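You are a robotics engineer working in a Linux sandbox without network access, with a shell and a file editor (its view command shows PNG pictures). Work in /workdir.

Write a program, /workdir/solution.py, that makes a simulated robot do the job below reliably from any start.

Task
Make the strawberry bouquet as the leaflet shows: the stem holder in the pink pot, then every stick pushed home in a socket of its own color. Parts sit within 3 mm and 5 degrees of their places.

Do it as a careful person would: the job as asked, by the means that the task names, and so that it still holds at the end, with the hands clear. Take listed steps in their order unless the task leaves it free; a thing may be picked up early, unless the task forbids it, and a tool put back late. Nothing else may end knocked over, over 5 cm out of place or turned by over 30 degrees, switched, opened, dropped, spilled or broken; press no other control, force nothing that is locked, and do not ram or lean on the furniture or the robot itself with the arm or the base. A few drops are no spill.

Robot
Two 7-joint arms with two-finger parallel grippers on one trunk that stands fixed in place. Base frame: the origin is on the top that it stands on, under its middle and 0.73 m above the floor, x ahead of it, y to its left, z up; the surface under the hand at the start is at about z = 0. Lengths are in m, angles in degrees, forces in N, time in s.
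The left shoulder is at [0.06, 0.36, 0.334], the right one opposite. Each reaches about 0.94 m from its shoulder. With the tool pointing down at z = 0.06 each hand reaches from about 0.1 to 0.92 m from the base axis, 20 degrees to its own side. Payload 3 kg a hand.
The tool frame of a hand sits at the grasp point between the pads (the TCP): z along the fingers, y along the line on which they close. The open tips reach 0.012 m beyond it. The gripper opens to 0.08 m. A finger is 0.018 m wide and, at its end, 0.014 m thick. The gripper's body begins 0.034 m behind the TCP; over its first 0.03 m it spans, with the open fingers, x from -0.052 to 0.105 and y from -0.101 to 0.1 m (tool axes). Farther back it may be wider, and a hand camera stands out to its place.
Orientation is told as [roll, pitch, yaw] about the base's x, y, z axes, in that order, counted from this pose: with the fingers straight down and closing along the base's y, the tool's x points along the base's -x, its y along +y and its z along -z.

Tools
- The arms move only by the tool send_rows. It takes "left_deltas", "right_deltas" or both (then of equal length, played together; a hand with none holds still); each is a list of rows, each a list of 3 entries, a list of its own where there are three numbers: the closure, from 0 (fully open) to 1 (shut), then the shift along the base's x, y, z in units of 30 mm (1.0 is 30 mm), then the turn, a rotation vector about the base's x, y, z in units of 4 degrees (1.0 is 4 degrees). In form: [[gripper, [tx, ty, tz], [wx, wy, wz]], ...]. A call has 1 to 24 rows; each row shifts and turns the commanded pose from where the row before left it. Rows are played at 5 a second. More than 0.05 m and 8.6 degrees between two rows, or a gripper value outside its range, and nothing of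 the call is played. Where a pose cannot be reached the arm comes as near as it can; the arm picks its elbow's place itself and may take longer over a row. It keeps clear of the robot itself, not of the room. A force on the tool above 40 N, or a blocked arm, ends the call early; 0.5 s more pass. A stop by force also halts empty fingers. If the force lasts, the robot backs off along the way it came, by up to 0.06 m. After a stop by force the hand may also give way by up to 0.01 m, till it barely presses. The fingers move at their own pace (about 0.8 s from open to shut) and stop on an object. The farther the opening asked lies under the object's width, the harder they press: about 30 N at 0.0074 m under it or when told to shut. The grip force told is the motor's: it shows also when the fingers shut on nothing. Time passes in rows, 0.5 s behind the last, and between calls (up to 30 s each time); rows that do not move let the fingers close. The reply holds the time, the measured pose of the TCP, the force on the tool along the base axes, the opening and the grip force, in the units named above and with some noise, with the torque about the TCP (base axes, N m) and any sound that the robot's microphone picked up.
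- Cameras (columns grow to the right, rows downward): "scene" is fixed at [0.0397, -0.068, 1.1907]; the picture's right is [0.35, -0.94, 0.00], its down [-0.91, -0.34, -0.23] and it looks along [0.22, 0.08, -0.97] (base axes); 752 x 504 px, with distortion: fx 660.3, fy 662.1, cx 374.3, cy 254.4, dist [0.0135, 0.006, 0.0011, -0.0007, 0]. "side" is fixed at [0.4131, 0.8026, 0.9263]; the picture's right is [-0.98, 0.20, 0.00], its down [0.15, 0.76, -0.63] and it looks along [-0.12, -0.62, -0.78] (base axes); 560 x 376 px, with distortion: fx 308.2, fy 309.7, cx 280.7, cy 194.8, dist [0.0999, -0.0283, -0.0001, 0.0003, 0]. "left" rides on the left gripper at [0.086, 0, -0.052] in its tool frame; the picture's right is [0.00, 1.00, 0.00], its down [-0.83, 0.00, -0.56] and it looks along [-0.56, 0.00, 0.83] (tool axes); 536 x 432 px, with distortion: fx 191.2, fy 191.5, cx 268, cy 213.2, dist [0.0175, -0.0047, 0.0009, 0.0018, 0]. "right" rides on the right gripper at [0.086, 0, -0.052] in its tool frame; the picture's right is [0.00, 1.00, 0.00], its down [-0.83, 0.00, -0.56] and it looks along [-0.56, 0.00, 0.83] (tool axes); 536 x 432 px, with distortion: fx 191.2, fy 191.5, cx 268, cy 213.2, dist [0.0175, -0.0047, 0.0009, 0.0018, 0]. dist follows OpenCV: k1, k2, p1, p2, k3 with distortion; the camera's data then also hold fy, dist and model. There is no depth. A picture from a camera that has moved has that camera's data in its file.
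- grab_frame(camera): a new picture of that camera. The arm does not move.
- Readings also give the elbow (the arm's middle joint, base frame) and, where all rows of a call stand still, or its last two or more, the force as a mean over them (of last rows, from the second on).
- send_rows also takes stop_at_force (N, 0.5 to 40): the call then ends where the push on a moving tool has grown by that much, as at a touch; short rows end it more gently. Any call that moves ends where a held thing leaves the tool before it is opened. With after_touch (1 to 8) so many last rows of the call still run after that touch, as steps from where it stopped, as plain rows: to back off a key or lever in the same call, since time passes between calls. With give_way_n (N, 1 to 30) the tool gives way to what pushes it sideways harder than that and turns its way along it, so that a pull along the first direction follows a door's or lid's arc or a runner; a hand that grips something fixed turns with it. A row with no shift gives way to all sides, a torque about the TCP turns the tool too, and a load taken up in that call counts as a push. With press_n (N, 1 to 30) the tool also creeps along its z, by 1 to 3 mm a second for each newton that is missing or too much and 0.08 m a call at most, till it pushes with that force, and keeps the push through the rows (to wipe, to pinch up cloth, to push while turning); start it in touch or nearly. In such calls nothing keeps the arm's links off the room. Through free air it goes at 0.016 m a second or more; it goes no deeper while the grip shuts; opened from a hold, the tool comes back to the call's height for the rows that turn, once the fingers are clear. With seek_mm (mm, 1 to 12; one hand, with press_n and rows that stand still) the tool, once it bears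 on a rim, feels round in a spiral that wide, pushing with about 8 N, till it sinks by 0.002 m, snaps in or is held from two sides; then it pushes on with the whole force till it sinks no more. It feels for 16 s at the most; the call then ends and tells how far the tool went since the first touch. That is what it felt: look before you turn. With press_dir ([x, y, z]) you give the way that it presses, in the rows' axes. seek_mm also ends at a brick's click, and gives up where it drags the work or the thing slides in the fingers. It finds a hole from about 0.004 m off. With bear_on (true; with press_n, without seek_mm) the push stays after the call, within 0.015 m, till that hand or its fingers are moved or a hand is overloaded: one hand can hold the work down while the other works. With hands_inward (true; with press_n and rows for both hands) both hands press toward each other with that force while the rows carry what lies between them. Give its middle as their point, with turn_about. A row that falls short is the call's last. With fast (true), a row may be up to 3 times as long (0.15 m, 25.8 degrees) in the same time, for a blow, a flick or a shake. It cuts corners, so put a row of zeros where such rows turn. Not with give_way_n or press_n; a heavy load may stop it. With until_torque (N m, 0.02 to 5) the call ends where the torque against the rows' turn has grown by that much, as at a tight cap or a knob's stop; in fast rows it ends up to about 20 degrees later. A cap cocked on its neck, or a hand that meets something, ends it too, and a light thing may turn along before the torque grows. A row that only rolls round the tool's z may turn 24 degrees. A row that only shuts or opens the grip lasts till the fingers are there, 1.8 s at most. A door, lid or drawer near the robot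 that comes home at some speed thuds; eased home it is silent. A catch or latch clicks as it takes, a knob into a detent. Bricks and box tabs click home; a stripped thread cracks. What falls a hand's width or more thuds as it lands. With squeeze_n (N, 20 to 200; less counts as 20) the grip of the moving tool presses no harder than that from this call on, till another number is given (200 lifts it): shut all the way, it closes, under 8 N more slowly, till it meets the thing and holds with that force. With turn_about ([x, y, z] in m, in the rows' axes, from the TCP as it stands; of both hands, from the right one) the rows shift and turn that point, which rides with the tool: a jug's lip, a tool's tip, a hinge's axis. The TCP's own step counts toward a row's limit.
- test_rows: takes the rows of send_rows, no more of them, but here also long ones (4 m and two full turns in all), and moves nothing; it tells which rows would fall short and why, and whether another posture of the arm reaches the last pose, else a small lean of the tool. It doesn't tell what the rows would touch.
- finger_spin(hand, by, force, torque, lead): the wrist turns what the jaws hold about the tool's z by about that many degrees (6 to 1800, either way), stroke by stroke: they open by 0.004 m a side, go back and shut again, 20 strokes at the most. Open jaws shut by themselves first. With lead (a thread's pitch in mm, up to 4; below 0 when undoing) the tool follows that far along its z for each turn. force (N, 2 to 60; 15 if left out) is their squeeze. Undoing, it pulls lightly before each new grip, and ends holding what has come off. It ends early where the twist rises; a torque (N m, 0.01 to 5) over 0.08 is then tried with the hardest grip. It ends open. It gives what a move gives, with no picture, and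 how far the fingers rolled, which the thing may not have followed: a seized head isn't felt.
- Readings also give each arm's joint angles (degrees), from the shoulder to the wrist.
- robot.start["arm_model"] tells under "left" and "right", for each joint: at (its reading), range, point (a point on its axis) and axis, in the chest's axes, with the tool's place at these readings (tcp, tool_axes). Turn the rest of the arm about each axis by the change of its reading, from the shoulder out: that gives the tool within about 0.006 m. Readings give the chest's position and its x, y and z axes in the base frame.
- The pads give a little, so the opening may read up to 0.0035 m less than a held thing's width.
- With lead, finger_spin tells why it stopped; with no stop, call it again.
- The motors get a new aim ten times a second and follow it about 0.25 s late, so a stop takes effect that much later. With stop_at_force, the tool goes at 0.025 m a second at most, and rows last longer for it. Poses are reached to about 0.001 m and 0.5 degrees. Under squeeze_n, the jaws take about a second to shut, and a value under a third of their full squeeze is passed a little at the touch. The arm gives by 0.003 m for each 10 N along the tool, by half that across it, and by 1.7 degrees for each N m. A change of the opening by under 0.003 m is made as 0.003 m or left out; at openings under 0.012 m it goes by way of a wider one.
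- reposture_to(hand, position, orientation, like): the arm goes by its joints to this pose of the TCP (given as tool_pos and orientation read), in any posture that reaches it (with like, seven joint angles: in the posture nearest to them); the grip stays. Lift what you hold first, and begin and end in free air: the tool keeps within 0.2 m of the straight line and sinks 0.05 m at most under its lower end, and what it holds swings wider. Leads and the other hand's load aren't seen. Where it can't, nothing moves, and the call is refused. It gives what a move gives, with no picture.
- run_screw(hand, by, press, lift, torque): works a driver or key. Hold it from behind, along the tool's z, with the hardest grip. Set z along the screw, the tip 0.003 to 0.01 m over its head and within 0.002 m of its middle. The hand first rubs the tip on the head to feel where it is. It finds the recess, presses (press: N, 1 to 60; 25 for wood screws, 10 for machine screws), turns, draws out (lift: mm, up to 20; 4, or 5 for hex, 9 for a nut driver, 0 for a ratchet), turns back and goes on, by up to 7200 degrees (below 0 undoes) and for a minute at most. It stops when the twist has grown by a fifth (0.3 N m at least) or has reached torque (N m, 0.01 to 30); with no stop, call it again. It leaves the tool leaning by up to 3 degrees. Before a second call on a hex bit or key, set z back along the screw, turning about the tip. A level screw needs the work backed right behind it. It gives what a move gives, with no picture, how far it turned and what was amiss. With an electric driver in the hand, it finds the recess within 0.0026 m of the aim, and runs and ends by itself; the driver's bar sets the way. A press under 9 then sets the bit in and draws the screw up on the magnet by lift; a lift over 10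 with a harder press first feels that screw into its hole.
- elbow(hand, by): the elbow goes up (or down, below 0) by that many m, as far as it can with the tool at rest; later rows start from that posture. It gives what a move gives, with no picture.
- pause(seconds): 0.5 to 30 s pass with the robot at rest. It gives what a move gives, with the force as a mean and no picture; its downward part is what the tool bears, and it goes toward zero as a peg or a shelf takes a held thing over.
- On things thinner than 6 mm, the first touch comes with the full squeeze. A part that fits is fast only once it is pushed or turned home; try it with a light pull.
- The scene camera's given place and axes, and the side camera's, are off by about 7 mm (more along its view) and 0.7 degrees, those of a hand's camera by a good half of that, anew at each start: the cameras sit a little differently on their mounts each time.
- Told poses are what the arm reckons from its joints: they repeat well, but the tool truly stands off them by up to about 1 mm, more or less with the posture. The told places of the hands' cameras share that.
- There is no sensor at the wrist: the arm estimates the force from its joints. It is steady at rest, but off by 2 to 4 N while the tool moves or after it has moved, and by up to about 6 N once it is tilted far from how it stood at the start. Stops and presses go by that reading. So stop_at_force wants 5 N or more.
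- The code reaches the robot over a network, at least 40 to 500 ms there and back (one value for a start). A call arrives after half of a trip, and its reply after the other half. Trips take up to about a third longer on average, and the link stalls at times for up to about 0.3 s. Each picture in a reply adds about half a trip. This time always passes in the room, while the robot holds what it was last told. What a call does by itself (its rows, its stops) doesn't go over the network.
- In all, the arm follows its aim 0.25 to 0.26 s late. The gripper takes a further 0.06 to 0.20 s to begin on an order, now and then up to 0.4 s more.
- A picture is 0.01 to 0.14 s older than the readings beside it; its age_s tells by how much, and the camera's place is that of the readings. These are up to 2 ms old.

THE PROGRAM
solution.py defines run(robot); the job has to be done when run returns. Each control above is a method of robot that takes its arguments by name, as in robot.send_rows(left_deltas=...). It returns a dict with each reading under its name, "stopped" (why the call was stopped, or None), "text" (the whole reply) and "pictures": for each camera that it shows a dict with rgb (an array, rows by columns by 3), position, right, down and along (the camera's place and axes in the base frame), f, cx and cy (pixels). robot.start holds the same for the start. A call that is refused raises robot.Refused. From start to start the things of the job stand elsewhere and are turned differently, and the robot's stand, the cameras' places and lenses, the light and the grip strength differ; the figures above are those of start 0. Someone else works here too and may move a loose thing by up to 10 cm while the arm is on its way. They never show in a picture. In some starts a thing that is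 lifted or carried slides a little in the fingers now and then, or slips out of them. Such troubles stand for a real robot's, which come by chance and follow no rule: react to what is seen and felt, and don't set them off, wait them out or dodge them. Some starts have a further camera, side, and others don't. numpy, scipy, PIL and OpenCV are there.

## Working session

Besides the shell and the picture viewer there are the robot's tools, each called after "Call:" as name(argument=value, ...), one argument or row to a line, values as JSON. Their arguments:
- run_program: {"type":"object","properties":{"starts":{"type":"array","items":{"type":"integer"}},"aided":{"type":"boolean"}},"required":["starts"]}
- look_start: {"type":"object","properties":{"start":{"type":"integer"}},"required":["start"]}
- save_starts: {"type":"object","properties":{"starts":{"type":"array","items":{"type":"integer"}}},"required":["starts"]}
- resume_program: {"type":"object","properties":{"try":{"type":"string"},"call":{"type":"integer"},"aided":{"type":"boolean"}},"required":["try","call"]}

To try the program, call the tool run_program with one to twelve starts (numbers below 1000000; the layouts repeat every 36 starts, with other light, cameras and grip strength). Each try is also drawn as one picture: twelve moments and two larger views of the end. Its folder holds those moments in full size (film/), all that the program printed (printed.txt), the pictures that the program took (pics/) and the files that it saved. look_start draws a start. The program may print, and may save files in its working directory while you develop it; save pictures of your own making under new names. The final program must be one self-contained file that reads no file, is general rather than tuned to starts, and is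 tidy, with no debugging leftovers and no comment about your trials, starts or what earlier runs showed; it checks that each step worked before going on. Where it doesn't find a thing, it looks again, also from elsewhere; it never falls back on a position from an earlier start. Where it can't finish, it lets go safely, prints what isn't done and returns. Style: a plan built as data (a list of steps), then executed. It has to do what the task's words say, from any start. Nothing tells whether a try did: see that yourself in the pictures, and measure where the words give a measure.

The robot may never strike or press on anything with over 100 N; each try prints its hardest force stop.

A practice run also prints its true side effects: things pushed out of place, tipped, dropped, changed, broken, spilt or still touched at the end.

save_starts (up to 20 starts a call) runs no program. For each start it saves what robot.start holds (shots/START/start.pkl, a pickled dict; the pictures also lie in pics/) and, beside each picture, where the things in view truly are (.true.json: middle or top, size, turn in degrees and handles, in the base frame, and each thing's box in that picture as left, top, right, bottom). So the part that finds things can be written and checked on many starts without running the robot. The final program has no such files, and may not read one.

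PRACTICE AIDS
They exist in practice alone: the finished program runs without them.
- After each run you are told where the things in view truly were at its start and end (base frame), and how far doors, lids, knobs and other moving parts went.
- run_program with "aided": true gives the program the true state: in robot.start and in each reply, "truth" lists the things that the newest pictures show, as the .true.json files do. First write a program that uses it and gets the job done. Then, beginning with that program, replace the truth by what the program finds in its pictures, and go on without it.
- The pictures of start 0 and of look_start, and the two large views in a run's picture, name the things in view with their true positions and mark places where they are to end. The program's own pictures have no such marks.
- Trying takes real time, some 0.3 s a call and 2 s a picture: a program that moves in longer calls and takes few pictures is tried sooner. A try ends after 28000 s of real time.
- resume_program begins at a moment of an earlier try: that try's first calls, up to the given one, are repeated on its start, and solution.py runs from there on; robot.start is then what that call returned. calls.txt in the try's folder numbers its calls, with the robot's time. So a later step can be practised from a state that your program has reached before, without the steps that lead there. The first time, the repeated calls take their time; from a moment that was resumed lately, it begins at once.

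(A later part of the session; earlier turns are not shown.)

```bash
cd /workdir && cat src/h_plan.py | tail -n +301; awk 'length>130{print FILENAME": "FNR": "length}' src/*.py
```

```text
            [backed(tools[choice])], [ends[choice], backed(ends[choice])])) for hand in clear])
        return way and replace(way, thing=thing, grasp=grasps[way.choice], exit=[shift], drags=True)

    def drag(self, stick, going_on):
        """The best way to press on a lying stick's head and slide it to where it is easier to pick up, or None."""
        if not stick.kind or stick.standing:
            return None
        grasps, ways = fingertip_holds(stick), []
        paths = [[way * length] for length in (0.04, 0.08, 0.12) for way in bearings(stick, np.arange(0, 360, 22.5))]
        for (shift,) in clear_paths(stick, self.table.things(stick), paths, self.nudge):
            would_roll = (np.abs((stick.frame @ grasps.tool)[:, :3, 1] @ unit(shift)) < 0.85) & (not stick.kind.flat)
            way = self.slide(stick, grasps, grasps.cost + 30 * norm(shift) + IMPOSSIBLE * would_roll, shift)
            if way and way.cost < cost_of(cheapest(ways)):
                way.cost += cost_of(self.without(stick).pick(stick.at(shifted(stick.frame, shift)), going_on))
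                ways.append(way)
        return cheapest([way for way in ways if way.cost < IMPOSSIBLE])

    def near_pot(self, stick):
        return norm(stick.balls()[:, :2] - self.table.pot.position[:2]).min() < 0.19

    def later(self, stick, kinds, going_on):
        """The cost of picking the stick up when it is the last of its kind, and the bouquet has these kinds."""
        staying = [other for other in self.table.sticks if KINDS.index(other.kind) > KINDS.index(stick.kind)]
        return cost_of(self.among(staying + self.table.bouquet(kinds)).pick(stick, going_on))

    def most_pressing(self, things, going_on):
        """The way to pick one of the things that is easy now, or that will only get harder; or None."""
        def rank(way):
            stick = way.thing
            if not (stick.kind and self.near_pot(stick) and len(ways) > 1):
                return way.cost
            return 2 * way.cost - min(self.later(stick, KINDS[:KINDS.index(stick.kind) + 1], going_on), way.cost + 15)
        ways = list(filter(None, (self.pick(thing, going_on) for thing in things)))
        return min(ways, key=rank, default=None)

    def toward(self, things, going_on):
        """The next move toward having one of the things in hand: to pick it, to drag it or to pick another; or None."""
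        return (self.most_pressing(things, going_on) or cheapest([self.drag(thing, going_on) for thing in things])
                or self.blocker(things, going_on))

    def fenced_in(self, kind):
        """The way to move a stick of a later kind that this kind would put out of reach, or None."""
        rank = KINDS.index(kind)
        for stick in self.table.waiting():
            if KINDS.index(stick.kind) > rank and self.near_pot(stick):
                later = self.later(stick, KINDS[:rank + 1], anyhow)
                way = self.pick(stick, for_laying_down) if later > 12 else None
                if way is None and later == IMPOSSIBLE:
                    way = self.toward([stick], anyhow)
                if cost_of(way) < later - 5:
                    return way
        return None

    def blocker(self, things, going_on):
        """The way to pick a stick that lies in the way of one of the things, or None."""
        def distance(stick):
            return min(ball_gap(stick.balls()[None], thing.balls())[0] for thing in things)

        def frees(gone):
            planner = self.without(*gone)
            return any(planner.pick(thing, going_on) for thing in things) or any(planner.drag(thing, going_on) for thing in things)

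        near = sorted((stick for stick in self.table.waiting() if stick not in things and distance(stick) < 0.15), key=distance)[:8]
        if not frees(near):
            return None
        for stick in near[::-1]:
            if frees([other for other in near if other is not stick]):
                near.remove(stick)
        return cheapest([self.pick(stick, for_laying_down) or self.pick(stick, anyhow) for stick in near])

    def grasps_from_above(self, stick, limits, count):
        """Random settings for grasps that come more or less from above."""
        settings = RANDOM.uniform(limits[0], np.minimum(limits[1], [stick.kind.length] + [9] * 6), (count, 7))
        up, side = stick.frame[2, :3], RANDOM.choice([-1, 1], count)
        lean = RANDOM.normal(0, 1, (2, count)) * RANDOM.choice([4, 12, 30], (2, count)) * DEG
        settings[:, 1] = side * (np.arccos(up[2]) + lean[0])
        settings[:, 2] = np.arctan2(-side * up[1], -side * up[0]) + lean[1]
        return settings

    @cached_property
    def planting_room(self):
        """The clearances, and that of a gripper once the planted sticks have given way to it in their sockets."""
        pressed = [stick if stick.socket is None else stick.at(self.table.home(stick.socket, -SOCKET_PLAY / 3))
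                   for stick in self.table.sticks]
        return *self.clearances(self.table.obstacles()), self.clearances(self.among(pressed).table.obstacles())[1]

    def plantings(self, socket, holds):
        """For each of the holds, a function that gives a hand's best way to put a stick home."""
        kind, home = SOCKETS[socket][0], self.table.home(socket)
        homes = home @ pose(axes=spin(2, rolls_of(kind, 7.5)))
        rise, opening = home[:3, 2] * (SOCKET_DEPTH + STAGING), kind.thickness + 10 * MM
        mouth = place(home, np.array([[0, 0, SOCKET_DEPTH - kind.length]]))
        clear, room, pressed_room = self.planting_room

        def crowding(room, tools):
            costs = tightness(*room.hand(tools, opening, BACK_OFF))
            for share in (0.5, 1):
                gaps = tightness(*room.hand(shifted(tools, rise * share), opening - 8 * MM))
                costs += np.where(gaps < IMPOSSIBLE, 0.2 * gaps, gaps)
            return costs

        for hold in holds:
            tools = homes @ invert(hold)
            costs = np.minimum(crowding(room, tools), crowding(pressed_room, tools) + BRUSHING_COST)
            eyes = place(shifted(tools, rise), CAMERA_MOUNT[None, :3, 3])
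            sight_lines = mouth + (eyes - mouth) * np.linspace(0.15, 0.8, 12)[:, None]
            _, down, along = place(invert(CAMERA_MOUNT) @ hold, -EZ[None] * kind.length)[0]  # the tip has to be in the picture
            costs += HIDDEN_COST * (room.to_points(sight_lines) < 3 * MM) + IMPOSSIBLE * (-down > 1.07 * along)

            def way_for(hand, tools=tools, costs=costs):
                return self.best_way(hand, clear[hand], tools, costs, lambda choice: (
                    [shifted(tools[choice], rise)], [backed(tools[choice], BACK_OFF)]))
            yield way_for

    def plant(self, hand, urgency):
        """The best way to push the held stick home, or None; urgency is a rebate for each socket."""
        ways = []
        for socket in self.table.free_sockets(hand.held.kind):
            way = next(self.plantings(socket, [hand.held.frame]))(hand)
            ways.append(way and replace(way, socket=socket, cost=way.cost - urgency.get(socket, 0)))
        return cheapest(ways)

    def draw_pot(self, places):
        """The way to draw the pot to where there is more room to work round it, near one of the places; or None."""
        pot, grasps, around = self.table.pot, wall_grasps(), rings([(POT_PLAY * share, 0) for share in (0.4, 0.7, 1)])
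        goals = np.vstack([pot.position] + [spot + around for spot in places]) * [1, 1, 0]
        shifts = goals - goals[0]
        on_the_way = [place_balls(shifted(pot.frame, shifts * share), pot.filling) for share in (0.25, 0.5, 0.75, 1)]
        to_fixed, to_any = (np.min([ball_gap(pots, some) for pots in on_the_way], 0)
                            for some in (self.table.obstacles(pot, *self.table.sticks), self.table.obstacles(pot)))
        lack = np.max([*(ELBOW_ROOM - norm((goals - hand.arm.shoulder)[:, :2]) for hand in self.hands.values()),
                       POLE_ROOM - norm(goals), LEAFLET_ROOM - ball_gap(on_the_way[-1], self.table.leaflet.balls())], 0)
        costs = ((np.maximum(lack, 0) / 0.015) ** 2 + 3 * (norm(shifts) / POT_PLAY) ** 0.3 + 0.3 * tight(to_any, 0.01)
                 + IMPOSSIBLE * (to_fixed < min(to_fixed[0], 4 * MM)))
        sides = across((pot.frame @ grasps.tool)[:, :3, 3] - pot.position, EZ)
        better = shifts[np.argsort(costs)[:(costs < costs[0]).sum()]]
        return next(filter(None, (self.slide(pot, grasps, 4 * angle_between(sides, shift), shift) for shift in better)), None)

    def holder_turn(self):
        """How to turn the holder in the pot, so that its hardest outer socket is as easy as can be."""
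        holds, worst = invert(head_grasps(KINDS[-1], [0], [0]).tool), {}

        def hardness(planner, socket, enough):
            least = IMPOSSIBLE
            for way_for in planner.plantings(socket, holds):
                least = min(least, *(cost_of(way_for(hand)) for hand in self.hands.values()))
                if least < enough:
                    break
            return least

        for turn in np.arange(0, 90, 7.5) * DEG:
            planner = self.among([])
            table = planner.table
            table.holder = make_holder(pose(table.pot.position + EZ * HOLDER_SEAT, spin(2, turn)))
            table.sticks = table.bouquet(KINDS[:-1])
            limit, worst[turn] = min(worst.values(), default=np.inf), 0
            for socket in sorted(table.free_sockets(KINDS[-1]), key=lambda socket: table.home(socket)[0, 3]):
                if worst[turn] < limit:
                    worst[turn] = max(worst[turn], hardness(planner, socket, max(worst[turn], 1.5)))
        return min(worst, key=worst.get)

    def seat(self, hand):
        """The best way to set the held holder into the pot, or None."""
        seats = pose(self.table.pot.position + EZ * HOLDER_SEAT, spin(2, self.holder_turn() + np.arange(4) * np.pi / 2))
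        tools, clear = seats @ invert(hand.held.frame), self.clearance(hand, self.table.obstacles())
        return self.best_way(hand, clear, tools, tightness(*clear.hand(tools, 0.03, RUN_UP)),
                             lambda choice: [[shifted(tools[choice], EZ * RUN_UP)]])

    def lay_down(self, hand, slope, count=6000):
        """The best way to put the held thing on a free spot of the table, a stick at most at this slope; or None."""
        table, thing, uniform = self.table, hand.held, RANDOM.uniform
        spots = table.middle + uniform([0.17, -0.46, 0], [0.46, 0.5, 0], (count, 3))
        lean = np.pi / 2 + uniform(-slope, slope, count) if thing.kind else np.zeros(count)
        tools = pose(spots, spin(2, uniform(0, 7, count)) @ spin(1, lean) @ spin(2, uniform(0, 7, count))) @ invert(thing.frame)
        tools = tools[tools[:, 2, 2] < -0.55][:1200]
        if len(tools) == 0:
            return None
        load, fingers = place_balls(tools, thing.balls()), place(tools, both_fingers(FINGER_CORNERS, hand.opening))
        lowest = np.minimum((load[..., 2] - load[..., 3]).min(1), fingers[..., 2].min(1) - MM)
        tools = shifted(tools, np.outer(MM - lowest, EZ))
        load, middles = place_balls(tools, thing.balls()), (tools @ thing.frame)[:, :3, 3]
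        clear = self.clearance(hand, table.obstacles())
        room, from_pot = clear.to_things(load), norm(load[..., :2] - table.pot.position[:2]).min(1)
        costs = (middles[:, 2] / (4 * MM) + 2 * tools[:, 2, 2] + tight(room - 0.02, 0.012) + IMPOSSIBLE * (room < 4 * MM)
                 + tight(from_pot - 0.17, 0.02) + tight(ball_gap(load, np.vstack([clear.bulky, hand.arm.foot])) - 0.04, 0.02)
                 + tightness(np.ones(len(tools)), clear.hand(tools, hand.opening + 0.014, RUN_UP)[1]))
        return self.best_way(hand, clear, tools, costs, lambda choice: (
            [shifted(tools[choice], EZ * RUN_UP)], [backed(tools[choice], BACK_OFF)]))

    def hand_over(self, giver, going_on, count=5000):
        """The best ways for the giver and for the other hand to meet, or None."""
        taker, stick = self.hands[OTHER[giver.name]], giver.held
        grasps = clear_of(stick, head_grasps(stick.kind, plays=[8 * MM]) + shaft_grasps(stick.kind))
        takes = stick.frame @ grasps.tool
        swept = place_balls(backed(pose(), np.array([[0], [0.025], [0.05]])), hand_balls(giver.opening + 2 * RELEASE))
        gaps = hand_gaps(takes, grasps.opening, np.vstack([hand_balls(giver.opening), *swept]), RUN_UP, grasps.width)
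        costs = (grasps.cost + going_on(taker, grasps) + tightness(gaps[0] - MM, gaps[1] - 4 * MM) + 0.5 * takes[:, 2, 0])
        choices = RANDOM.choice(np.argsort(costs)[:60], count)
        choices = choices[costs[choices] < IMPOSSIBLE]
        gives = pose(axes=Rotation.from_quat(RANDOM.normal(size=(len(choices), 4))).as_matrix())
        meetings = self.table.middle * [1, 0.5, 0] + RANDOM.uniform([0.32, -0.12, 0.26], [0.5, 0.12, 0.4], (len(choices), 3))
        gives = shifted(gives, meetings - (gives @ stick.frame)[:, :3, 3])
        tools = {giver: gives, taker: gives @ takes[choices]}
        costs = costs[choices] + sum(2 * (1 - tools[hand][:, :3, 2] @ unit([0.2, -hand.arm.shoulder[1], -0.4] * np.array([0.4, 1, 1])))
                                     for hand in tools)
        costs += HIDDEN_COST * ~before_green(self.table, place(backed(tools[taker]), CAMERA_MOUNT[None, :3, 3])[:, 0], meetings)
        some = np.argsort(costs)[:400]
        things, postures, clear = self.table.obstacles(), {}, {}
        for hand in tools:
            if len(some) == 0:
                return None
            clear[hand] = self.clearance(hand, things, stick.balls() if hand is giver else None)
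            gap = np.min([*clear[hand].hand(tools[hand][some], 0.05, RUN_UP), clear[hand].load(tools[hand][some])], 0)
            some = some[gap > 0.02]
            index, found, strain = clear[hand].postures_for(tools[hand][some], most=1)
            order = np.argsort(-strain)
            postures[hand] = dict(zip(some[index[order]], zip(found[order], strain[order])))
            some = some[np.unique(index)]
        totals = {i: costs[i] + 0.6 * sum(postures[hand][i][1] for hand in tools) for i in some}
        for i in sorted(totals, key=totals.get):
            trails = {hand: hand.arm.follow(postures[hand][i][0], backed(tools[hand][i]), step=0.02) for hand in tools}
            if any(trail is None or clear[hand].links(trail).min() < 0 for hand, trail in trails.items()):
                continue
            if all(ball_gap(hand.arm.link_balls(hand.arm.frames(trails[hand])),
                            other.arm.balls(trails[other][0], 0.05)).min() > 0.02 for hand, other in (tools, list(tools)[::-1])):
                return (Way(giver, tools[giver][i], trails[giver][0], totals[i], i),
                        Way(taker, tools[taker][i], trails[taker][-1], totals[i], i, grasp=grasps[choices[i]]))
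        return None


class Outlook:
    """What it will cost to get a stick of one kind home, by the hand that has it and by how it holds it."""

    def __init__(self, planner, kind):
        hands, sockets = list(planner.hands.values()), planner.table.free_sockets(kind)
        holds = invert(head_grasps(kind, [0], [0]).tool)
        costs = np.array([[[cost_of(way_for(hand)) for hand in hands] for way_for in planner.plantings(socket, holds)]
                          for socket in sockets])
        # The hardest sockets come first, while they have the fewest neighbours.
        rebates = 1.5 * np.minimum(costs.min((1, 2)), 12)
        costs = np.where(costs < IMPOSSIBLE, costs - rebates[:, None, None], 2 * IMPOSSIBLE).min(0)
        self.kind, self.possible = kind, costs.min() < IMPOSSIBLE
        self.urgency = dict(zip(sockets, rebates + costs.min()))
        self.direct = {hand.name: costs[:, i] - costs.min() for i, hand in enumerate(hands)}

    def handing_on(self, hand, on_head):
        """The cost if the stick has to change hands first."""
        own, other = self.direct[hand.name].min(), self.direct[OTHER[hand.name]].min()
        return np.minimum(own + 2 * HAND_OVER_COST, other + np.where(on_head, 3, 1) * HAND_OVER_COST)

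    def going_on(self, hand, grasps):
        _, angle, roll, skew = grasps.settings.T[:4]
        straight = grasps.on_head & (np.abs(skew) < 12 * DEG) & (np.abs(np.sin(roll)) * self.kind.flat < 0.5)
        direct = np.interp(angle * 0.999, PLANTING_ANGLES, self.direct[hand.name], IMPOSSIBLE, IMPOSSIBLE)
        return np.minimum(np.where(straight, direct, IMPOSSIBLE), self.handing_on(hand, grasps.on_head))


src/e_find.py: 59: 134
src/e_find.py: 266: 133
src/g_work.py: 65: 131
src/g_work.py: 212: 133
src/h_plan.py: 189: 131
src/h_plan.py: 361: 131
src/h_plan.py: 363: 132
src/h_plan.py: 504: 135
```

```bash
cd /workdir && rm -rf backup/src_ctx15 && cp -r src backup/src_ctx15 && sed -n '57,61p;264,268p' src/e_find.py
```

```text
    def inside(self, points, margin=0.0):
        return (points[..., 1] > self.right + margin) & (points[..., 1] < self.left - margin) & (points[..., 0] < self.front - margin)

    def fixed_gap(self, points):
        standing = self.standing_guesses()
        self.take_best(standing, 0.45)
        self.take_best(standing, 0.15, lambda stick: not stick.rack and self.table.planted(stick.kind) < earlier.planted(stick.kind))
        self.take_best(list(self.loose_guesses(self.table.right, self.table.left + 0.15)), 0.12)
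        self.take_best(list(self.loose_guesses(self.table.left + 0.1, np.inf)), 0.2)
```

```bash
cd /workdir && cat src/d_view.py | head -340
```

```text
# ---------------------------------------------------------------------------- pictures

# Colours as log-chroma (rose, blue) relative to the table's green, and their spreads.
COLOURS = {"table": (0, 0, 0.035, 0.07), "leaf": (-0.30, -0.35, 0.12, 0.14), "white": (0.18, 0.07, 0.04, 0.06),
           "gold": (0.15, -0.50, 0.055, 0.25), "wood": (0.30, -0.22, 0.04, 0.11), "pink": (0.42, 0.16, 0.07, 0.06),
           "rose": (0.74, 0.28, 0.14, 0.08), "red": (1.25, 0.03, 0.30, 0.14)}
SHADE = {name: index for index, name in enumerate(COLOURS)}
PALETTE = np.array(list(COLOURS.values()), np.float32)
ROSES = np.arange(-0.27, 0.05, 0.01)  # where a camera may show the table's green


def colour_shares(tones):
    """From (..., rose, blue, log brightness), the likelihood of each of the colours."""
    grain = (1.5 * np.exp(-tones[..., 2:])) ** 2
    misfit = sum((tones[..., i:i + 1] - PALETTE[:, i]) ** 2 / (PALETTE[:, i + 2] ** 2 + grain) for i in (0, 1))
    likely = 1 / (1 + misfit / 6) ** 4
    return likely / (likely.sum(-1, keepdims=True) + 0.01)


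def sample(image, pixels):
    """The image between its pixels; zero outside."""
    flat = np.clip(pixels.reshape(-1, 2), -9, 9999).astype(np.float32)
    rows = np.resize(flat, (len(flat) // 1024 + 1, 1024, 2)) if len(flat) else np.zeros((1, 1, 2), np.float32)
    values = cv2.remap(image, rows, None, cv2.INTER_LINEAR).reshape((-1,) + image.shape[2:])
    return values[:len(flat)].reshape(pixels.shape[:-1] + image.shape[2:])


def ridge(middle, one_side, other_side, shaded=False):
    """How much a spot looks like a pale thin line between its two neighbours; a shaded line may be the darker."""
    one, two = middle - one_side, middle - other_side
    peak = np.where(one * two > 0, np.sign(one) * np.minimum(np.abs(one), np.abs(two)), 0)
    to_white = PALETTE[SHADE["white"], :2] - (one_side + other_side)[..., :2] / 2
    paler = (peak[..., :2] * to_white).sum(-1) / (norm(to_white) + 0.05)
    return np.maximum(np.maximum(peak[..., 2], (-0.5 if shaded else 0.3) * peak[..., 2]) + 3 * paler, 0)


class Camera(Thing):
    """Its frame is the correction to its told place; it also remembers how it shows the table's green."""

    def __init__(self):
        super().__init__(pose(), leeway([3, 3, 6], 0.4))
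        self.green, self.counts = np.array([-0.13, -0.14], np.float32), np.zeros(len(ROSES) - 1)

    def balance(self, tones):
        """Counts the tones from the table's colour: the greenest of those that this camera has often shown."""
        some = tones[::4, ::4].reshape(-1, 3)
        some = some[some[:, 2] > 3.8, :2]
        self.counts += np.histogram(some[:, 0], ROSES)[0]
        rose = ROSES[1 + np.argmax(ndimage.gaussian_filter1d(self.counts, 1) * np.exp(-ROSES[1:] / 0.05))]
        for _ in range(3):
            near = some[(np.abs(some - [rose, self.green[1]]) < [0.06, 0.16]).all(1)]
            self.green = ((near.sum(0) + 300 * self.green) / (len(near) + 300)).astype(np.float32)
        tones[..., :2] -= self.green


def camera_frame(picture):
    axes = np.array([picture[key] for key in ("right", "down", "along")]).T
    return pose(picture["position"], Rotation.from_matrix(axes).as_matrix())


class View:
    """A picture, freed of distortion, and where it was taken from."""

    def __init__(self, picture, camera):
        self.camera, self.wobble = camera, Thing(pose(), leeway(0.6, 0.08))
        self.told = camera_frame(picture)
        self.bodies = np.zeros((0, 4))  # balls of the robot and of its load at that moment
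        self.shaded = False  # whether shafts may lie in a shadow that misses the ground behind them
        self.focus = np.array([picture["f"], picture.get("fy", picture["f"])])
        self.centre = np.array([picture["cx"], picture["cy"]])
        self.lens = np.array([[self.focus[0], 0, self.centre[0]], [0, self.focus[1], self.centre[1]], [0, 0, 1]])
        rgb = np.asarray(picture["rgb"], np.float32)
        maps = cv2.initUndistortRectifyMap(self.lens, np.array(picture.get("dist", np.zeros(5)), float), None,
                                           self.lens, rgb.shape[1::-1], cv2.CV_32FC1)
        rgb = cv2.GaussianBlur(cv2.remap(rgb, *maps, cv2.INTER_CUBIC), (0, 0), 0.7)
        red, green, blue = np.moveaxis(np.log(np.maximum(rgb, 0) + 4), -1, 0)
        self.tones = np.dstack([red - green + (blue - green) / 3, blue - green, (red + green + blue) / 3])
        camera.balance(self.tones)
        self.open = cv2.erode(cv2.remap(np.ones(rgb.shape[:2], np.float32), *maps, cv2.INTER_NEAREST),
                              np.ones((5, 5)), borderValue=0)

    @property
    def frame(self):
        return self.told @ self.camera.frame @ self.wobble.frame

    @cached_property
    def shares(self):
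        return np.round(255 * colour_shares(self.tones)).astype(np.uint8)

    def colours(self, pixels, shades=slice(None)):
        """The likelihood of the colours at these pixels."""
        return sample(self.shares[..., shades], pixels).reshape(pixels.shape[:-1] + (-1,)) / np.float32(255)

    @cached_property
    def ridges(self):
        def moved(step):
            return cv2.warpAffine(self.tones, np.column_stack([np.eye(2), step]), self.open.shape[::-1])
        steps = [width * heading(angle)[:2] for width in (3, 6) for angle in np.arange(4) * np.pi / 4]
        strength = np.max([ridge(self.tones, moved(step), moved(-step)) for step in steps], 0)
        return cv2.GaussianBlur(cv2.dilate(np.minimum(strength / 0.25, 1).astype(np.float32), np.ones((2, 2))), (0, 0), 1)

    def lines(self, pixels):
        """How much a shaft shows at these pixels."""
        return sample(self.ridges, pixels)

    def project(self, points):
        """Pixels and depths of points; those behind the camera land far outside the picture."""
        frame = self.frame
        local = (points - frame[:3, 3]) @ frame[:3, :3]
        depth = np.maximum(local[..., 2], 1e-4)
        return local[..., :2] / depth[..., None] * self.focus + self.centre, depth

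    def paint(self, mask, points, grow=0):
        """Clears the mask where the convex body spanned by the points is seen."""
        pixels, depth = self.project(points)
        if (depth > 0.01).sum() > 2:
            hull = cv2.convexHull(np.round(pixels[depth > 0.01]).astype(np.int32))
            cv2.fillConvexPoly(mask, hull, 0)
            if grow:
                cv2.polylines(mask, [hull], True, 0, 2 * grow)

    def paint_balls(self, mask, some, grow=0.0):
        octagon = rings([(1, 0)], 8)
        for ball in some[self.project(some[:, :3])[1] > some[:, 3] + 0.01]:
            self.paint(mask, ball[:3] + octagon @ axes_from(ball[:3] - self.frame[:3, 3]).T * (ball[3] + grow) * 1.08)

    def hide_gripper(self, tool, opening):
        for points in both_fingers(FINGER_CORNERS, opening).reshape(-1, 8, 3):
            self.paint(self.open, place(tool, points), 4)
        self.open[int(self.project(place(tool, np.array([[21, 0, -34]]) * MM))[0][0, 1]) - 8:] = 0

    def relative_to(self, frame):
        """The same picture, with its place told in another frame."""
        twin = copy.copy(self)
        twin.told = invert(frame) @ self.told
        return twin

    def clear_for(self, thing, others):
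        """The same picture, less the parts where other balls come before the thing."""
        twin, own = copy.copy(self), thing.balls()
        (pixels, depth), (own_pixels, own_depth) = self.project(others[:, :3]), self.project(own[:, :3])
        apart = (norm(pixels[:, None] - own_pixels) / self.focus[0] - (others[:, 3] / depth)[:, None] - own[:, 3] / own_depth)
        before = ((apart < 0.04) & (depth[:, None] < own_depth)).any(1)
        twin.open = self.open.copy()
        twin.paint_balls(twin.open, others[before], 0.5 * MM)
        return twin


def fuse(views, points, look, masks=None, doubt=0.3):
    """The mean of look(view, pixels) over the views that show the points; near views count more."""
    total, count = 0, doubt
    for view, mask in zip(views, masks or [view.open for view in views]):
        pixels, _ = view.project(points)
        weight = sample(mask, pixels) / (1 + (norm(points - view.frame[:3, 3]) / 0.45) ** 4)
        values = look(view, pixels)
        weight = weight.reshape(weight.shape + (1,) * (values.ndim - weight.ndim))
        total, count = total + weight * values, count + weight
    return total / count


# ---------------------------------------------------------------------------- fitting things to pictures

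def outline(view, thing, solid, spacing=4.0):
    """Points on the solid's outline, in the thing's frame, and the outward normals in the picture."""
    pixels, depth = view.project(place(thing.frame, solid.points))
    if depth.min() < 0.02 or (pixels.min(0) > view.open.shape[::-1]).any() or (pixels.max(0) < 0).any():
        return np.zeros((0, 3)), np.zeros((0, 2))
    hull = cv2.convexHull(pixels.astype(np.float32), returnPoints=False)[:, 0]
    after = np.roll(hull, -1)
    sides = pixels[after] - pixels[hull]
    ends = np.cumsum(norm(sides))
    count = int(np.clip(ends[-1] / spacing, 8, 80))
    along = (np.arange(count) + 0.5) * ends[-1] / count
    side = np.searchsorted(ends, along)
    share = (1 - (ends[side] - along) / norm(sides)[side])[:, None]
    share = share / depth[after[side], None] / (share / depth[after[side], None] + (1 - share) / depth[hull[side], None])
    points = solid.points[hull[side]] * (1 - share) + solid.points[after[side]] * share
    return points, unit(sides[side])[:, ::-1] * [1, -1]


def best_offsets(strength, steps, reach):
    """Where each row of responses peaks, and how much it is to be trusted."""
    peak = np.argmax(strength * np.exp(-0.5 * (steps / reach) ** 2), 1)
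    near = np.abs(steps - steps[peak, None]) < 2.1
    top = (strength * near).max(1, keepdims=True)
    weights = np.maximum(strength - 0.4 * top, 0) * near + 1e-9
    return (weights * steps).sum(1) / weights.sum(1), top[:, 0] ** 2 / (top[:, 0] ** 2 + 0.1 ** 2)


def find_edges(view, pixels, normals, shades, reach):
    """Looks along the normals for the place where the colour ends."""
    steps = np.arange(-int(1.5 * reach) - 4, int(1.5 * reach) + 5.0)
    spots = pixels[:, None] + normals[:, None] * steps[:, None]
    tones = sample(view.tones, spots)
    inside = np.take_along_axis(colour_shares(tones), shades[:, None, None], 2)[..., 0]
    change = norm((tones[:, 4:-2] - tones[:, 2:-4]) * [2.5, 1.5, 0.7])
    ends = np.maximum(inside[:, :-6] + inside[:, 1:-5] - inside[:, 5:-1] - inside[:, 6:], 0) / 2
    shown = sample(view.open, spots)
    return best_offsets(change * ends * shown[:, :-6] * shown[:, 6:], steps[3:-3], reach)


def shaft_strength(view, spots, sideways):
    tones = sample(view.tones, np.array([spots, spots + sideways, spots - sideways]))
    return ridge(*tones, view.shaded) * sample(view.open, spots)


@dataclass
class Sightings:
    """Points of a thing, and how far off along their normals a picture shows them."""
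    points: np.ndarray
    normals: np.ndarray
    offsets: np.ndarray
    trust: np.ndarray
    weight: float = 1.0
    swell: float = 1e-3  # how far all the offsets may be off together


def sight_outlines(view, thing, reach):
    outlines = [outline(view, thing, solid) for solid in thing.solids]
    points, normals = (np.vstack(part) for part in zip(*outlines))
    shades = np.repeat([SHADE[solid.colour] for solid in thing.solids], [len(part) for part, _ in outlines])
    pixels, _ = view.project(place(thing.frame, points))
    per_mm = MM * view.focus[0] / norm(thing.position - view.frame[:3, 3])
    return Sightings(points, normals, *find_edges(view, pixels, normals, shades, reach),
                     min(1, per_mm ** -2), 0.2 + 0.3 * per_mm)


def sight_shaft(view, stick, reach):
    """Sightings of the shaft's middle line and, where it ends before green, of its tip."""
    points, eye = np.outer(-span(*stick.shaft, 4 * MM), EZ), (invert(stick.frame) @ view.frame)[:3, 3]
    pixels, depth = view.project(place(stick.frame, points))
    length = norm(pixels[-1] - pixels[0])
    if depth.min() < 0.02 or length < 10:
        return []
    along = (pixels[-1] - pixels[0]) / length
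    normal = along[::-1] * [1, -1]
    sideways = (1.2 * SHAFT_RADIUS * view.focus[0] / depth + 2)[:, None, None] * normal
    steps = np.arange(-int(1.5 * reach) - 1, int(1.5 * reach) + 1.1, 0.5)
    offsets, trust = best_offsets(shaft_strength(view, pixels[:, None] + normal * steps[:, None], sideways), steps, reach)
    bare = np.nonzero((eye[2] < 0) | (norm(across(eye, unit(points[:-1] - eye))) > 18 * MM))[0]  # not behind the head
    found = [Sightings(points[bare], np.tile(normal, (len(bare), 1)), offsets[bare], trust[bare],
                       min(3, 1.5 * length / len(points)))]
    if not stick.standing:
        steps = np.arange(-int(3 * reach) - 5, int(3 * reach) + 6.0)
        spots = pixels[-1] + along * steps[:, None] + normal * np.median(offsets[-5:-1])
        line = shaft_strength(view, spots, sideways[-1])
        drop = np.maximum(line[2:-4] - line[4:-2], 0) * np.maximum(1 - 2 * line[6:] / (line[:-6] + 1e-6), 0)
        around = np.array([spots[6:], spots[3:-3] + sideways[-1], spots[3:-3] - sideways[-1]])
        drop *= (colour_shares(sample(view.tones, around))[..., :2].sum(-1) * sample(view.open, around)).min(0)
        found.append(Sightings(points[-1:], along[None], *best_offsets(1.5 * drop[None], steps[3:-3], 2 * reach), 5))
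    return found


def sight(view, thing, reach):
    return [sight_outlines(view, thing, reach)] + (sight_shaft(view, thing, reach) if thing.shaft else [])


def support(thing, views, unseen=0.0):
    """The shares of its outline, and of its shaft, that the pictures bear out; unseen where they show too little."""
    found, expected = np.full(2, 4.0 * unseen), np.full(2, 4.0)
    for view in views:
        for part, seen in enumerate(sight(view, thing, 2)[:2]):
            shown = sample(view.open, view.project(place(thing.frame, seen.points))[0]).sum()
            hidden = 0.5 * unseen * (len(seen.points) - shown)
            expected[part] += shown + hidden
            found[part] += seen.trust @ np.exp(-(seen.offsets / (1.2 + seen.swell, 0.8)[part]) ** 2) + unseen * hidden
    return found / expected


def coloured(stick, view):
    """The share of its head that shows in its colour; a half where the picture shows too little."""
    pixels, _ = view.project(place(stick.frame, stick.core))
    shown, tones = sample(view.open, pixels), sample(view.tones, pixels)
    if stick.kind.colour != "white":  # glare has no colour
        shown = shown * (tones[:, 2] < 5.4)
    if not stick.kind.flat:  # seen from its shaft's side, a berry hides behind its leaves
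        shown = shown * np.clip(1.6 + 2.4 * unit(view.frame[:3, 3] - stick.position) @ stick.axis, 0, 1) ** 3
    return (colour_shares(tones)[:, SHADE[stick.kind.colour]] @ shown + 1) / (shown.sum() + 2)


def evidence(thing, view, unseen=0.5):
    """From 0 to 1, how well the picture bears out the thing's pose; what it does not show counts as unseen."""
    outline_share, shaft_share = support(thing, [view], unseen)
    if not thing.kind:
        return outline_share
    return (2 * outline_share + shaft_share) / 3 * min(1, 2 * coloured(thing, view)) * min(1, shaft_share / 0.2) ** 2


def shows_tip(view, stick):
    return any(tip.trust[0] > 0.4 and abs(tip.offsets[0]) < 1 for tip in sight_shaft(view, stick, 2)[1:])


def nearest_views(views, point, count=9):
    return sorted(views, key=lambda view: norm(view.frame[:3, 3] - point))[:count]


def slopes_of(view, thing, seen):
    """How the sighted points move along their normals with a twist of the thing and of the camera."""
    in_camera = invert(view.frame) @ thing.frame
    local = place(in_camera, seen.points)
    pull = seen.normals * view.focus / local[:, 2:]
    pull = np.column_stack([pull, -(pull * local[:, :2]).sum(1) / local[:, 2]])
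    own, lens = pull @ (in_camera @ thing.hinge)[:3, :3], -np.hstack([pull, np.cross(local, pull)])
    levers = place(invert(thing.hinge), seen.points)
    return {thing: np.hstack([own, np.cross(levers, own)]), view.camera: lens, view.wobble: lens}


def fit(things, views, reaches=(5, 3, 2, 1.5), loose=None, freedom=1.0):
    """Moves the loose ones among things, cameras and wobbles until the outlines match the pictures."""
    loose = list(things) if loose is None else loose
    first = [item.frame for item in loose]
    block = {item: np.arange(6) + 6 * i for i, item in enumerate(loose)}
    stiffness = np.concatenate([item.leeway * freedom for item in loose]) ** -2.0
    twists = np.zeros(len(stiffness))
    for reach in reaches:
        terms = []
        for view, thing in itertools.product(views, things):
            for seen in sight(view, thing, reach):
                if seen.trust.sum() > 0.1:
                    slopes = {item: slope for item, slope in slopes_of(view, thing, seen).items() if item in block}
                    terms.append((np.concatenate([block[item] for item in slopes]), np.hstack(list(slopes.values())),
                                  seen.offsets, seen.trust * seen.weight, seen.swell))
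        step = np.zeros(len(twists))
        for scale in (reach, reach / 2, reach / 3):
            matrix, vector = np.diag(stiffness), -stiffness * twists
            for columns, slope, offsets, trust, swell in terms:
                weight = trust / (1 + ((offsets - slope @ step[columns]) / max(scale, 0.6)) ** 2)
                weighted = (slope - weight @ slope / (weight.sum() + swell ** -2)).T * weight
                matrix[np.ix_(columns, columns)] += weighted @ slope
                vector[columns] += weighted @ offsets
            step = np.linalg.solve(matrix, vector)
        twists += step
        for item, frame in zip(loose, first):
            item.frame = twisted(frame @ item.hinge, twists[block[item]]) @ invert(item.hinge)
```

```bash
cd /workdir && cat src/e_find.py
```

```text
# ---------------------------------------------------------------------------- finding the things

CELL = 4 * MM
TABLE_WIDTH = 1.24
FLOOR_PLAN = np.stack(np.meshgrid(np.arange(0, 0.9, CELL), np.arange(-0.9, 1, CELL), [0], indexing="ij"), -1)[:, :, 0]


def layer(views, height, colours, masks=None, plan=FLOOR_PLAN):
    """A map of how much the views agree on each of the colours at this height."""
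    shades = [SHADE[colour] for colour in colours]
    return fuse(views, plan + EZ * height, lambda view, pixels: view.colours(pixels, shades), masks).astype(np.float32)


def contrast(image, inside, outside):
    """The image's mean over one stencil less its mean over another, at every place."""
    return cv2.filter2D(image, -1, (inside / inside.sum() - outside / outside.sum()).astype(np.float32),
                        borderType=cv2.BORDER_CONSTANT)


def match(image, stencils, reach, yaws, allowed):
    """Where, and how turned, stencils(x, y) give the most contrast: (contrast, frame)."""
    cells = np.arange(-int(reach / CELL), int(reach / CELL) + 1) * CELL
    x, y = np.meshgrid(cells, cells, indexing="ij")
    best = (-1, None)
    for yaw in yaws:
        scores = contrast(image, *stencils(x * np.cos(yaw) + y * np.sin(yaw), y * np.cos(yaw) - x * np.sin(yaw))) * allowed
        cell = np.unravel_index(np.argmax(scores), scores.shape)
        if scores[cell] > best[0]:
            best = (scores[cell], pose(FLOOR_PLAN[cell], spin(2, yaw)))
    return best


def band(x, y, inner, outer):
    return (np.hypot(x, y) >= inner) & (np.hypot(x, y) < outer)


def green_extent(views):
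    """How far the table's green is seen to reach: (right, left, front)."""
    green, xs, ys = np.minimum(layer(views, 0, ["table"])[..., 0], 0.4), FLOOR_PLAN[:, 0, 0], FLOOR_PLAN[0, :, 1]
    ahead, aside = (ndimage.gaussian_filter1d(green.mean(axis), 2, order=1) for axis in (1, 0))
    front = xs[np.argmin(ahead * (xs > 0.55))]
    left = ys[np.argmin(aside - np.interp(ys - TABLE_WIDTH, ys, aside, 0))]
    return left - TABLE_WIDTH, left, front


class Table:
    """What is known of the table: the walls to its right and front, and the things on it."""

    def __init__(self, right, left, front):
        self.right, self.left, self.front = right, left, front
        self.pot = self.holder = self.leaflet = None
        self.racks, self.sticks = [], []
        self.middle = np.array([front - 0.745, left - 0.583, 0])  # where the robot's base would stand in front of it
        # The next workplace, to the left, has a tray and a leaflet of its own.
        self.next_door = [make_block(pose([front - 0.505, left + 0.125, 0]), (0.29, 0.22)),
                          make_leaflet(pose([front - 0.228, left + 0.265, 0]))]

    def inside(self, points, margin=0.0):
        return (points[..., 1] > self.right + margin) & (points[..., 1] < self.left - margin) & (points[..., 0] < self.front - margin)

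    def fixed_gap(self, points):
        return np.min([points[..., 2], points[..., 1] - self.right, self.front - points[..., 0]], 0)

    def things(self, *ignored):
        every = [self.pot, self.holder, self.leaflet, *self.racks, *self.sticks, *self.next_door]
        return [thing for thing in every if thing and thing not in ignored]

    def obstacles(self, *ignored):
        return np.vstack([thing.balls() for thing in self.things(*ignored)])

    def unseen(self):
        """A roof over the room that things may take up wherever they stand."""
        foot = self.front - 0.275
        roof = grid(span(0.22, foot - 0.05, 0.02), span(self.right + 0.1, self.left, 0.02), [0.155])
        slope = grid(span(foot, self.front - 0.09, 0.015), span(self.right + 0.2, self.left - 0.2, 0.02), [0])
        bouquet = [stick.position + rings([(0.04, 0.01), (0.08, 0.01)], 16) for stick in self.sticks if stick.socket is not None]
        return balls(np.vstack([roof, slope + np.outer(slope[:, 0] - foot, 1.5 * EZ)] + bouquet), 0.01)

    @property
    def seated(self):
        return (self.holder is not None and norm((self.holder.position - self.pot.position)[:2]) < 8 * MM
                and abs(self.holder.position[2] - HOLDER_SEAT) < 3 * MM)

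    def free_sockets(self, kind):
        taken = [stick.socket for stick in self.sticks]
        return [socket for socket, (wanted, _) in enumerate(SOCKETS) if wanted is kind and socket not in taken]

    def planted(self, kind):
        return kind.count - len(self.free_sockets(kind))

    def waiting(self, kind=None):
        return [stick for stick in self.sticks if stick.socket is None and kind in (None, stick.kind)]

    def bouquet(self, kinds):
        """The sticks of these kinds as they will stand."""
        return [Stick(kind, self.home(socket, SOCKET_PLAY), socket=socket)
                for socket, (kind, _) in enumerate(SOCKETS) if kind in kinds]

    def remove(self, thing):
        if thing is self.holder:
            self.holder = None
        else:
            self.sticks.remove(thing)

    def home(self, socket, sag=0.0):
        return home_in(self.holder, socket, sag)


def masks_without(views, things):
    """For each picture, the parts that show none of these things."""
    masks = [view.open.copy() for view in views]
    for (view, mask), thing in itertools.product(zip(views, masks), things):
        for solid in thing.solids:
            if solid.colour != "leaf":  # sticks may lie on the holder's plate
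                view.paint(mask, place(thing.frame, solid.points), 1)
    return masks


def find_furniture(table, views):
    """The leaflet, the pot and the racks."""
    def foot(x, y):
        beyond = np.abs(y) - LEAFLET_WIDTH / 2
        return ((x > -0.008) & (x < 0) & (beyond < 0)) | ((np.abs(x) < 0.02) & (beyond > 0) & (beyond < 0.04)), \
            (x > 0) & (x < 0.03) & (beyond < 0)
    score, frame = match(layer(views, 0, ["table"])[..., 0], foot, 0.26, np.arange(-40, 41, 2) * DEG,
                         table.inside(FLOOR_PLAN, 0.08) & (FLOOR_PLAN[..., 0] > 0.3))
    if score < 0.3:
        raise Setback("the leaflet is not in sight")
    table.leaflet = make_leaflet(frame)

    on_table, (radius, height) = table.inside(FLOOR_PLAN), POT_RIM
    pink = layer(views, height, ["pink"], masks_without(views, [table.leaflet]))[..., 0]  # the leaflet shows pots too
    score, frame = match(pink, lambda x, y: (
        band(x, y, radius - 10 * MM, radius), band(x, y, radius + 4 * MM, radius + 14 * MM)), 0.09, [0], on_table)
    if score < 0.12:
        raise Setback("the pot is not in sight")
    table.pot = make_pot(frame)

    wood = layer(views, RACK_HEIGHT, ["wood"])[..., 0]
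    for holes in RACK_HOLES:
        def block(x, y):
            beyond = np.maximum(np.abs(x) - holes[0] * RACK_PITCH / 2, np.abs(y) - holes[1] * RACK_PITCH / 2)
            return beyond < 0, (beyond > 0) & (beyond < 0.02)
        score, frame = match(wood, block, 0.17, np.arange(-90, 90, 3) * DEG, on_table)
        if score < 0.25:
            raise Setback("a rack is not in sight")
        table.racks.append(make_block(frame, np.array(holes) * RACK_PITCH))


def find_holder(table, views, bare):
    """The holder: on the table, in the pot or, while it is bare, wherever else it has come to rest."""
    spots = np.vstack([place(mouth, np.outer([-4 * MM, -14 * MM], EZ)) for _, mouth in SOCKETS])
    shades = np.repeat([SHADE[kind.socket_colour] for kind, _ in SOCKETS], 2)
    nearby = grid(span(-6, 6, 3) * MM, span(-6, 6, 3) * MM, [0], np.arange(-45, 45, 2) * DEG)

    def votes(frames):
        return fuse(views, place(frames, spots), View.colours)[..., np.arange(len(spots)), shades].mean(-1)

    def best_near(middle):
        frames = pose(middle + nearby[:, :3], spin(2, nearby[:, 3]))
        return frames[np.argmax(votes(frames))]

    def plate_at(height):
        _, frame = match(layer(views, height + 5 * MM, ["leaf"])[..., 0], lambda x, y: (
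            band(x, y, 0, HOLDER_RADIUS), band(x, y, HOLDER_RADIUS, 0.07)), 0.075, [0], table.inside(FLOOR_PLAN))
        return best_near(frame[:3, 3] + EZ * height)

    def tilted(frame):
        for spread in (1, 1, 1, 0.7, 0.5, 0.3, 0.2):
            frames = np.array([frame] + [twisted(frame, twist) for twist in RANDOM.normal(0, spread, (800, 6)) * leeway(8, 8)])
            frame = frames[np.argmax(votes(frames))]
        return frame

    table.holder = make_holder(max(plate_at(0), best_near(table.pot.position + EZ * HOLDER_SEAT), key=votes))
    if bare and votes(table.holder.frame) < 0.55:
        table.holder = make_holder(max((tilted(plate_at(height)) for height in span(0.015, POT_RIM[1], 0.021)), key=votes))
        table.holder.leeway = leeway(4, 4)
    if votes(table.holder.frame) < (0.35 if bare else 0.07):  # planted sticks hide much of it
        raise Setback("the stem holder is not in sight")


class StickSearch:
    """Finds the sticks one by one, the surest first; what is explained no longer counts as evidence."""

    def __init__(self, table, views, in_hand):
        self.table, self.views, self.in_hand = table, views, in_hand
        self.masks = masks_without(views, table.things(table.pot, *table.racks))
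        self.explain(table.pot.position + rings([POT_RIM, (0.05, 0)]))

    def explain(self, points):
        for view, mask in zip(self.views, self.masks):
            view.paint(mask, points, 1)

    def missing(self, kind):
        return kind.count - sum(thing.kind is kind for thing in self.table.sticks + self.in_hand)

    def head_votes(self, sticks):
        """How much of each stick's head shows in its colour."""
        spots = np.array([place(stick.frame, stick.core) for stick in sticks])
        votes = fuse(self.views, spots, View.colours, self.masks)
        return votes[np.arange(len(sticks)), :, [SHADE[stick.kind.colour] for stick in sticks]].mean(1)

    def shaft_votes(self, kind, head, axes):
        """How much a shaft shows behind the head, for each direction."""
        spots = head - axes[:, None] * span(28 * MM, kind.length - 4 * MM, 8 * MM)[:, None]
        votes = fuse(nearest_views(self.views, head), spots, View.lines)
        return np.sort(votes, 1)[:, :int(0.85 * votes.shape[1])].mean(1)

    def settle(self, stick):
        """The guess, turned and fitted to the pictures."""
        if stick.kind.flat:
            turned = [Stick(stick.kind, stick.frame @ pose(axes=spin(2, roll)), stick.rack, stick.socket)
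                      for roll in np.arange(0, 180, 10) * DEG]
            stick = turned[np.argmax(self.head_votes(turned))]
        fit([stick], nearest_views(self.views, stick.position), (4, 2.5, 1.5))
        return stick

    def standing_guesses(self):
        guesses = [Stick(kind, self.table.home(socket), socket=socket)
                   for socket, (kind, _) in enumerate(SOCKETS) if self.table.seated]
        for rack, holes in zip(self.table.racks, RACK_HOLES):
            feet = grid(*[(np.arange(count) - (count - 1) / 2) * RACK_PITCH for count in holes], [RACK_FLOOR])
            guesses += [Stick(kind, rack.frame @ pose(foot + EZ * kind.length), rack)
                        for foot in feet for kind in KINDS]
        return [self.settle(stick) for stick, vote in zip(guesses, self.head_votes(guesses)) if vote > 0.12]

    def loose_guesses(self, right, left):
        table, count = self.table, 6000
        plan = FLOOR_PLAN[FLOOR_PLAN[:, 0, 0] < table.front][:, (FLOOR_PLAN[0, :, 1] > right) & (FLOOR_PLAN[0, :, 1] < left)]
        heights = np.arange(6, 120, 8) * MM
        axes = heading(np.arange(count) * np.pi * (3 - 5 ** 0.5), np.arcsin(np.linspace(-0.65, 1, count)))
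        x, y = np.meshgrid(*[np.arange(-8, 9) * CELL] * 2)
        kinds = [kind for kind in KINDS if self.missing(kind)]
        maps = [layer(self.views, height, [kind.colour for kind in kinds], self.masks, plan) for height in heights if kinds]
        for index, kind in enumerate(kinds):
            scores = np.array([contrast(one[..., index], band(x, y, 0, 14 * MM), band(x, y, 0.022, 0.032))
                               + cv2.blur(one[..., index], (5, 5)) for one in maps]) / 2
            peaks = np.argwhere((scores == ndimage.maximum_filter(scores, (5, 7, 7))) & (scores > 0.15))
            for level, row, column in sorted(peaks, key=lambda peak: -scores[tuple(peak)])[:self.missing(kind) + 4]:
                head = plan[row, column] + EZ * heights[level]
                possible = axes[head[2] - axes[:, 2] * kind.length > -6 * MM]
                votes, tried = self.shaft_votes(kind, head, possible), np.zeros((1, 3))
                for apart in np.array([0, 12, 12, 35, 35, 60, 60]) * DEG:  # clutter gets many votes, so look far and wide
                    left = votes * ((possible @ tried.T).max(1) < np.cos(apart))
                    if left.max() > 0.6 * votes.max():
                        tried = np.vstack([tried, possible[np.argmax(left)]])
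                        yield self.settle(Stick(kind, pose(head, axes_from(tried[-1]))))

    def take_best(self, guesses, needed, wanted=lambda stick: True):
        """Takes over the guesses that the pictures bear out well enough."""
        sharp = {stick: 1 if stick.standing else np.sqrt(support(stick, nearest_views(self.views, stick.position)).prod())
                 for stick in guesses}
        while guesses := [stick for stick in guesses if self.missing(stick.kind) and wanted(stick)
                          and all(norm(stick.position - found.position) > 0.018 for found in self.table.sticks)]:
            scores = self.head_votes(guesses) * [sharp[stick] for stick in guesses]
            if scores.max() < needed:
                return
            best = guesses[np.argmax(scores)]
            self.table.sticks.append(best)
            self.explain(place(best.frame, best.solids[0].points))

    def run(self, earlier):
        """It takes less to believe in as many planted sticks as the earlier table had."""
        standing = self.standing_guesses()
        self.take_best(standing, 0.45)
        self.take_best(standing, 0.15, lambda stick: not stick.rack and self.table.planted(stick.kind) < earlier.planted(stick.kind))
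        self.take_best(list(self.loose_guesses(self.table.right, self.table.left + 0.15)), 0.12)
        self.take_best(list(self.loose_guesses(self.table.left + 0.1, np.inf)), 0.2)


def read_table(views, in_hand, earlier):
    """A model of the table from the pictures of a survey; the cameras are trued up on the way."""
    table = Table(*green_extent(views))
    cameras = list({view.camera: None for view in views})
    find_furniture(table, views)
    things = [table.pot, table.leaflet] + table.racks
    fit(things, views, (7, 5, 3, 2), things + cameras)
    if all(thing.kind for thing in in_hand):
        find_holder(table, views, bare=not any(map(earlier.planted, KINDS)))
        fit([table.holder], views, (3, 2, 1.5))
    StickSearch(table, views, in_hand).run(earlier)
    if sum(map(table.planted, KINDS)) < sum(map(earlier.planted, KINDS)) / 2 - 1:
        raise Setback("the bouquet cannot be made out")
    found = table.things(*table.next_door)
    fit(found, views, (2, 1.5), found + cameras + [view.wobble for view in views])
    return table
```

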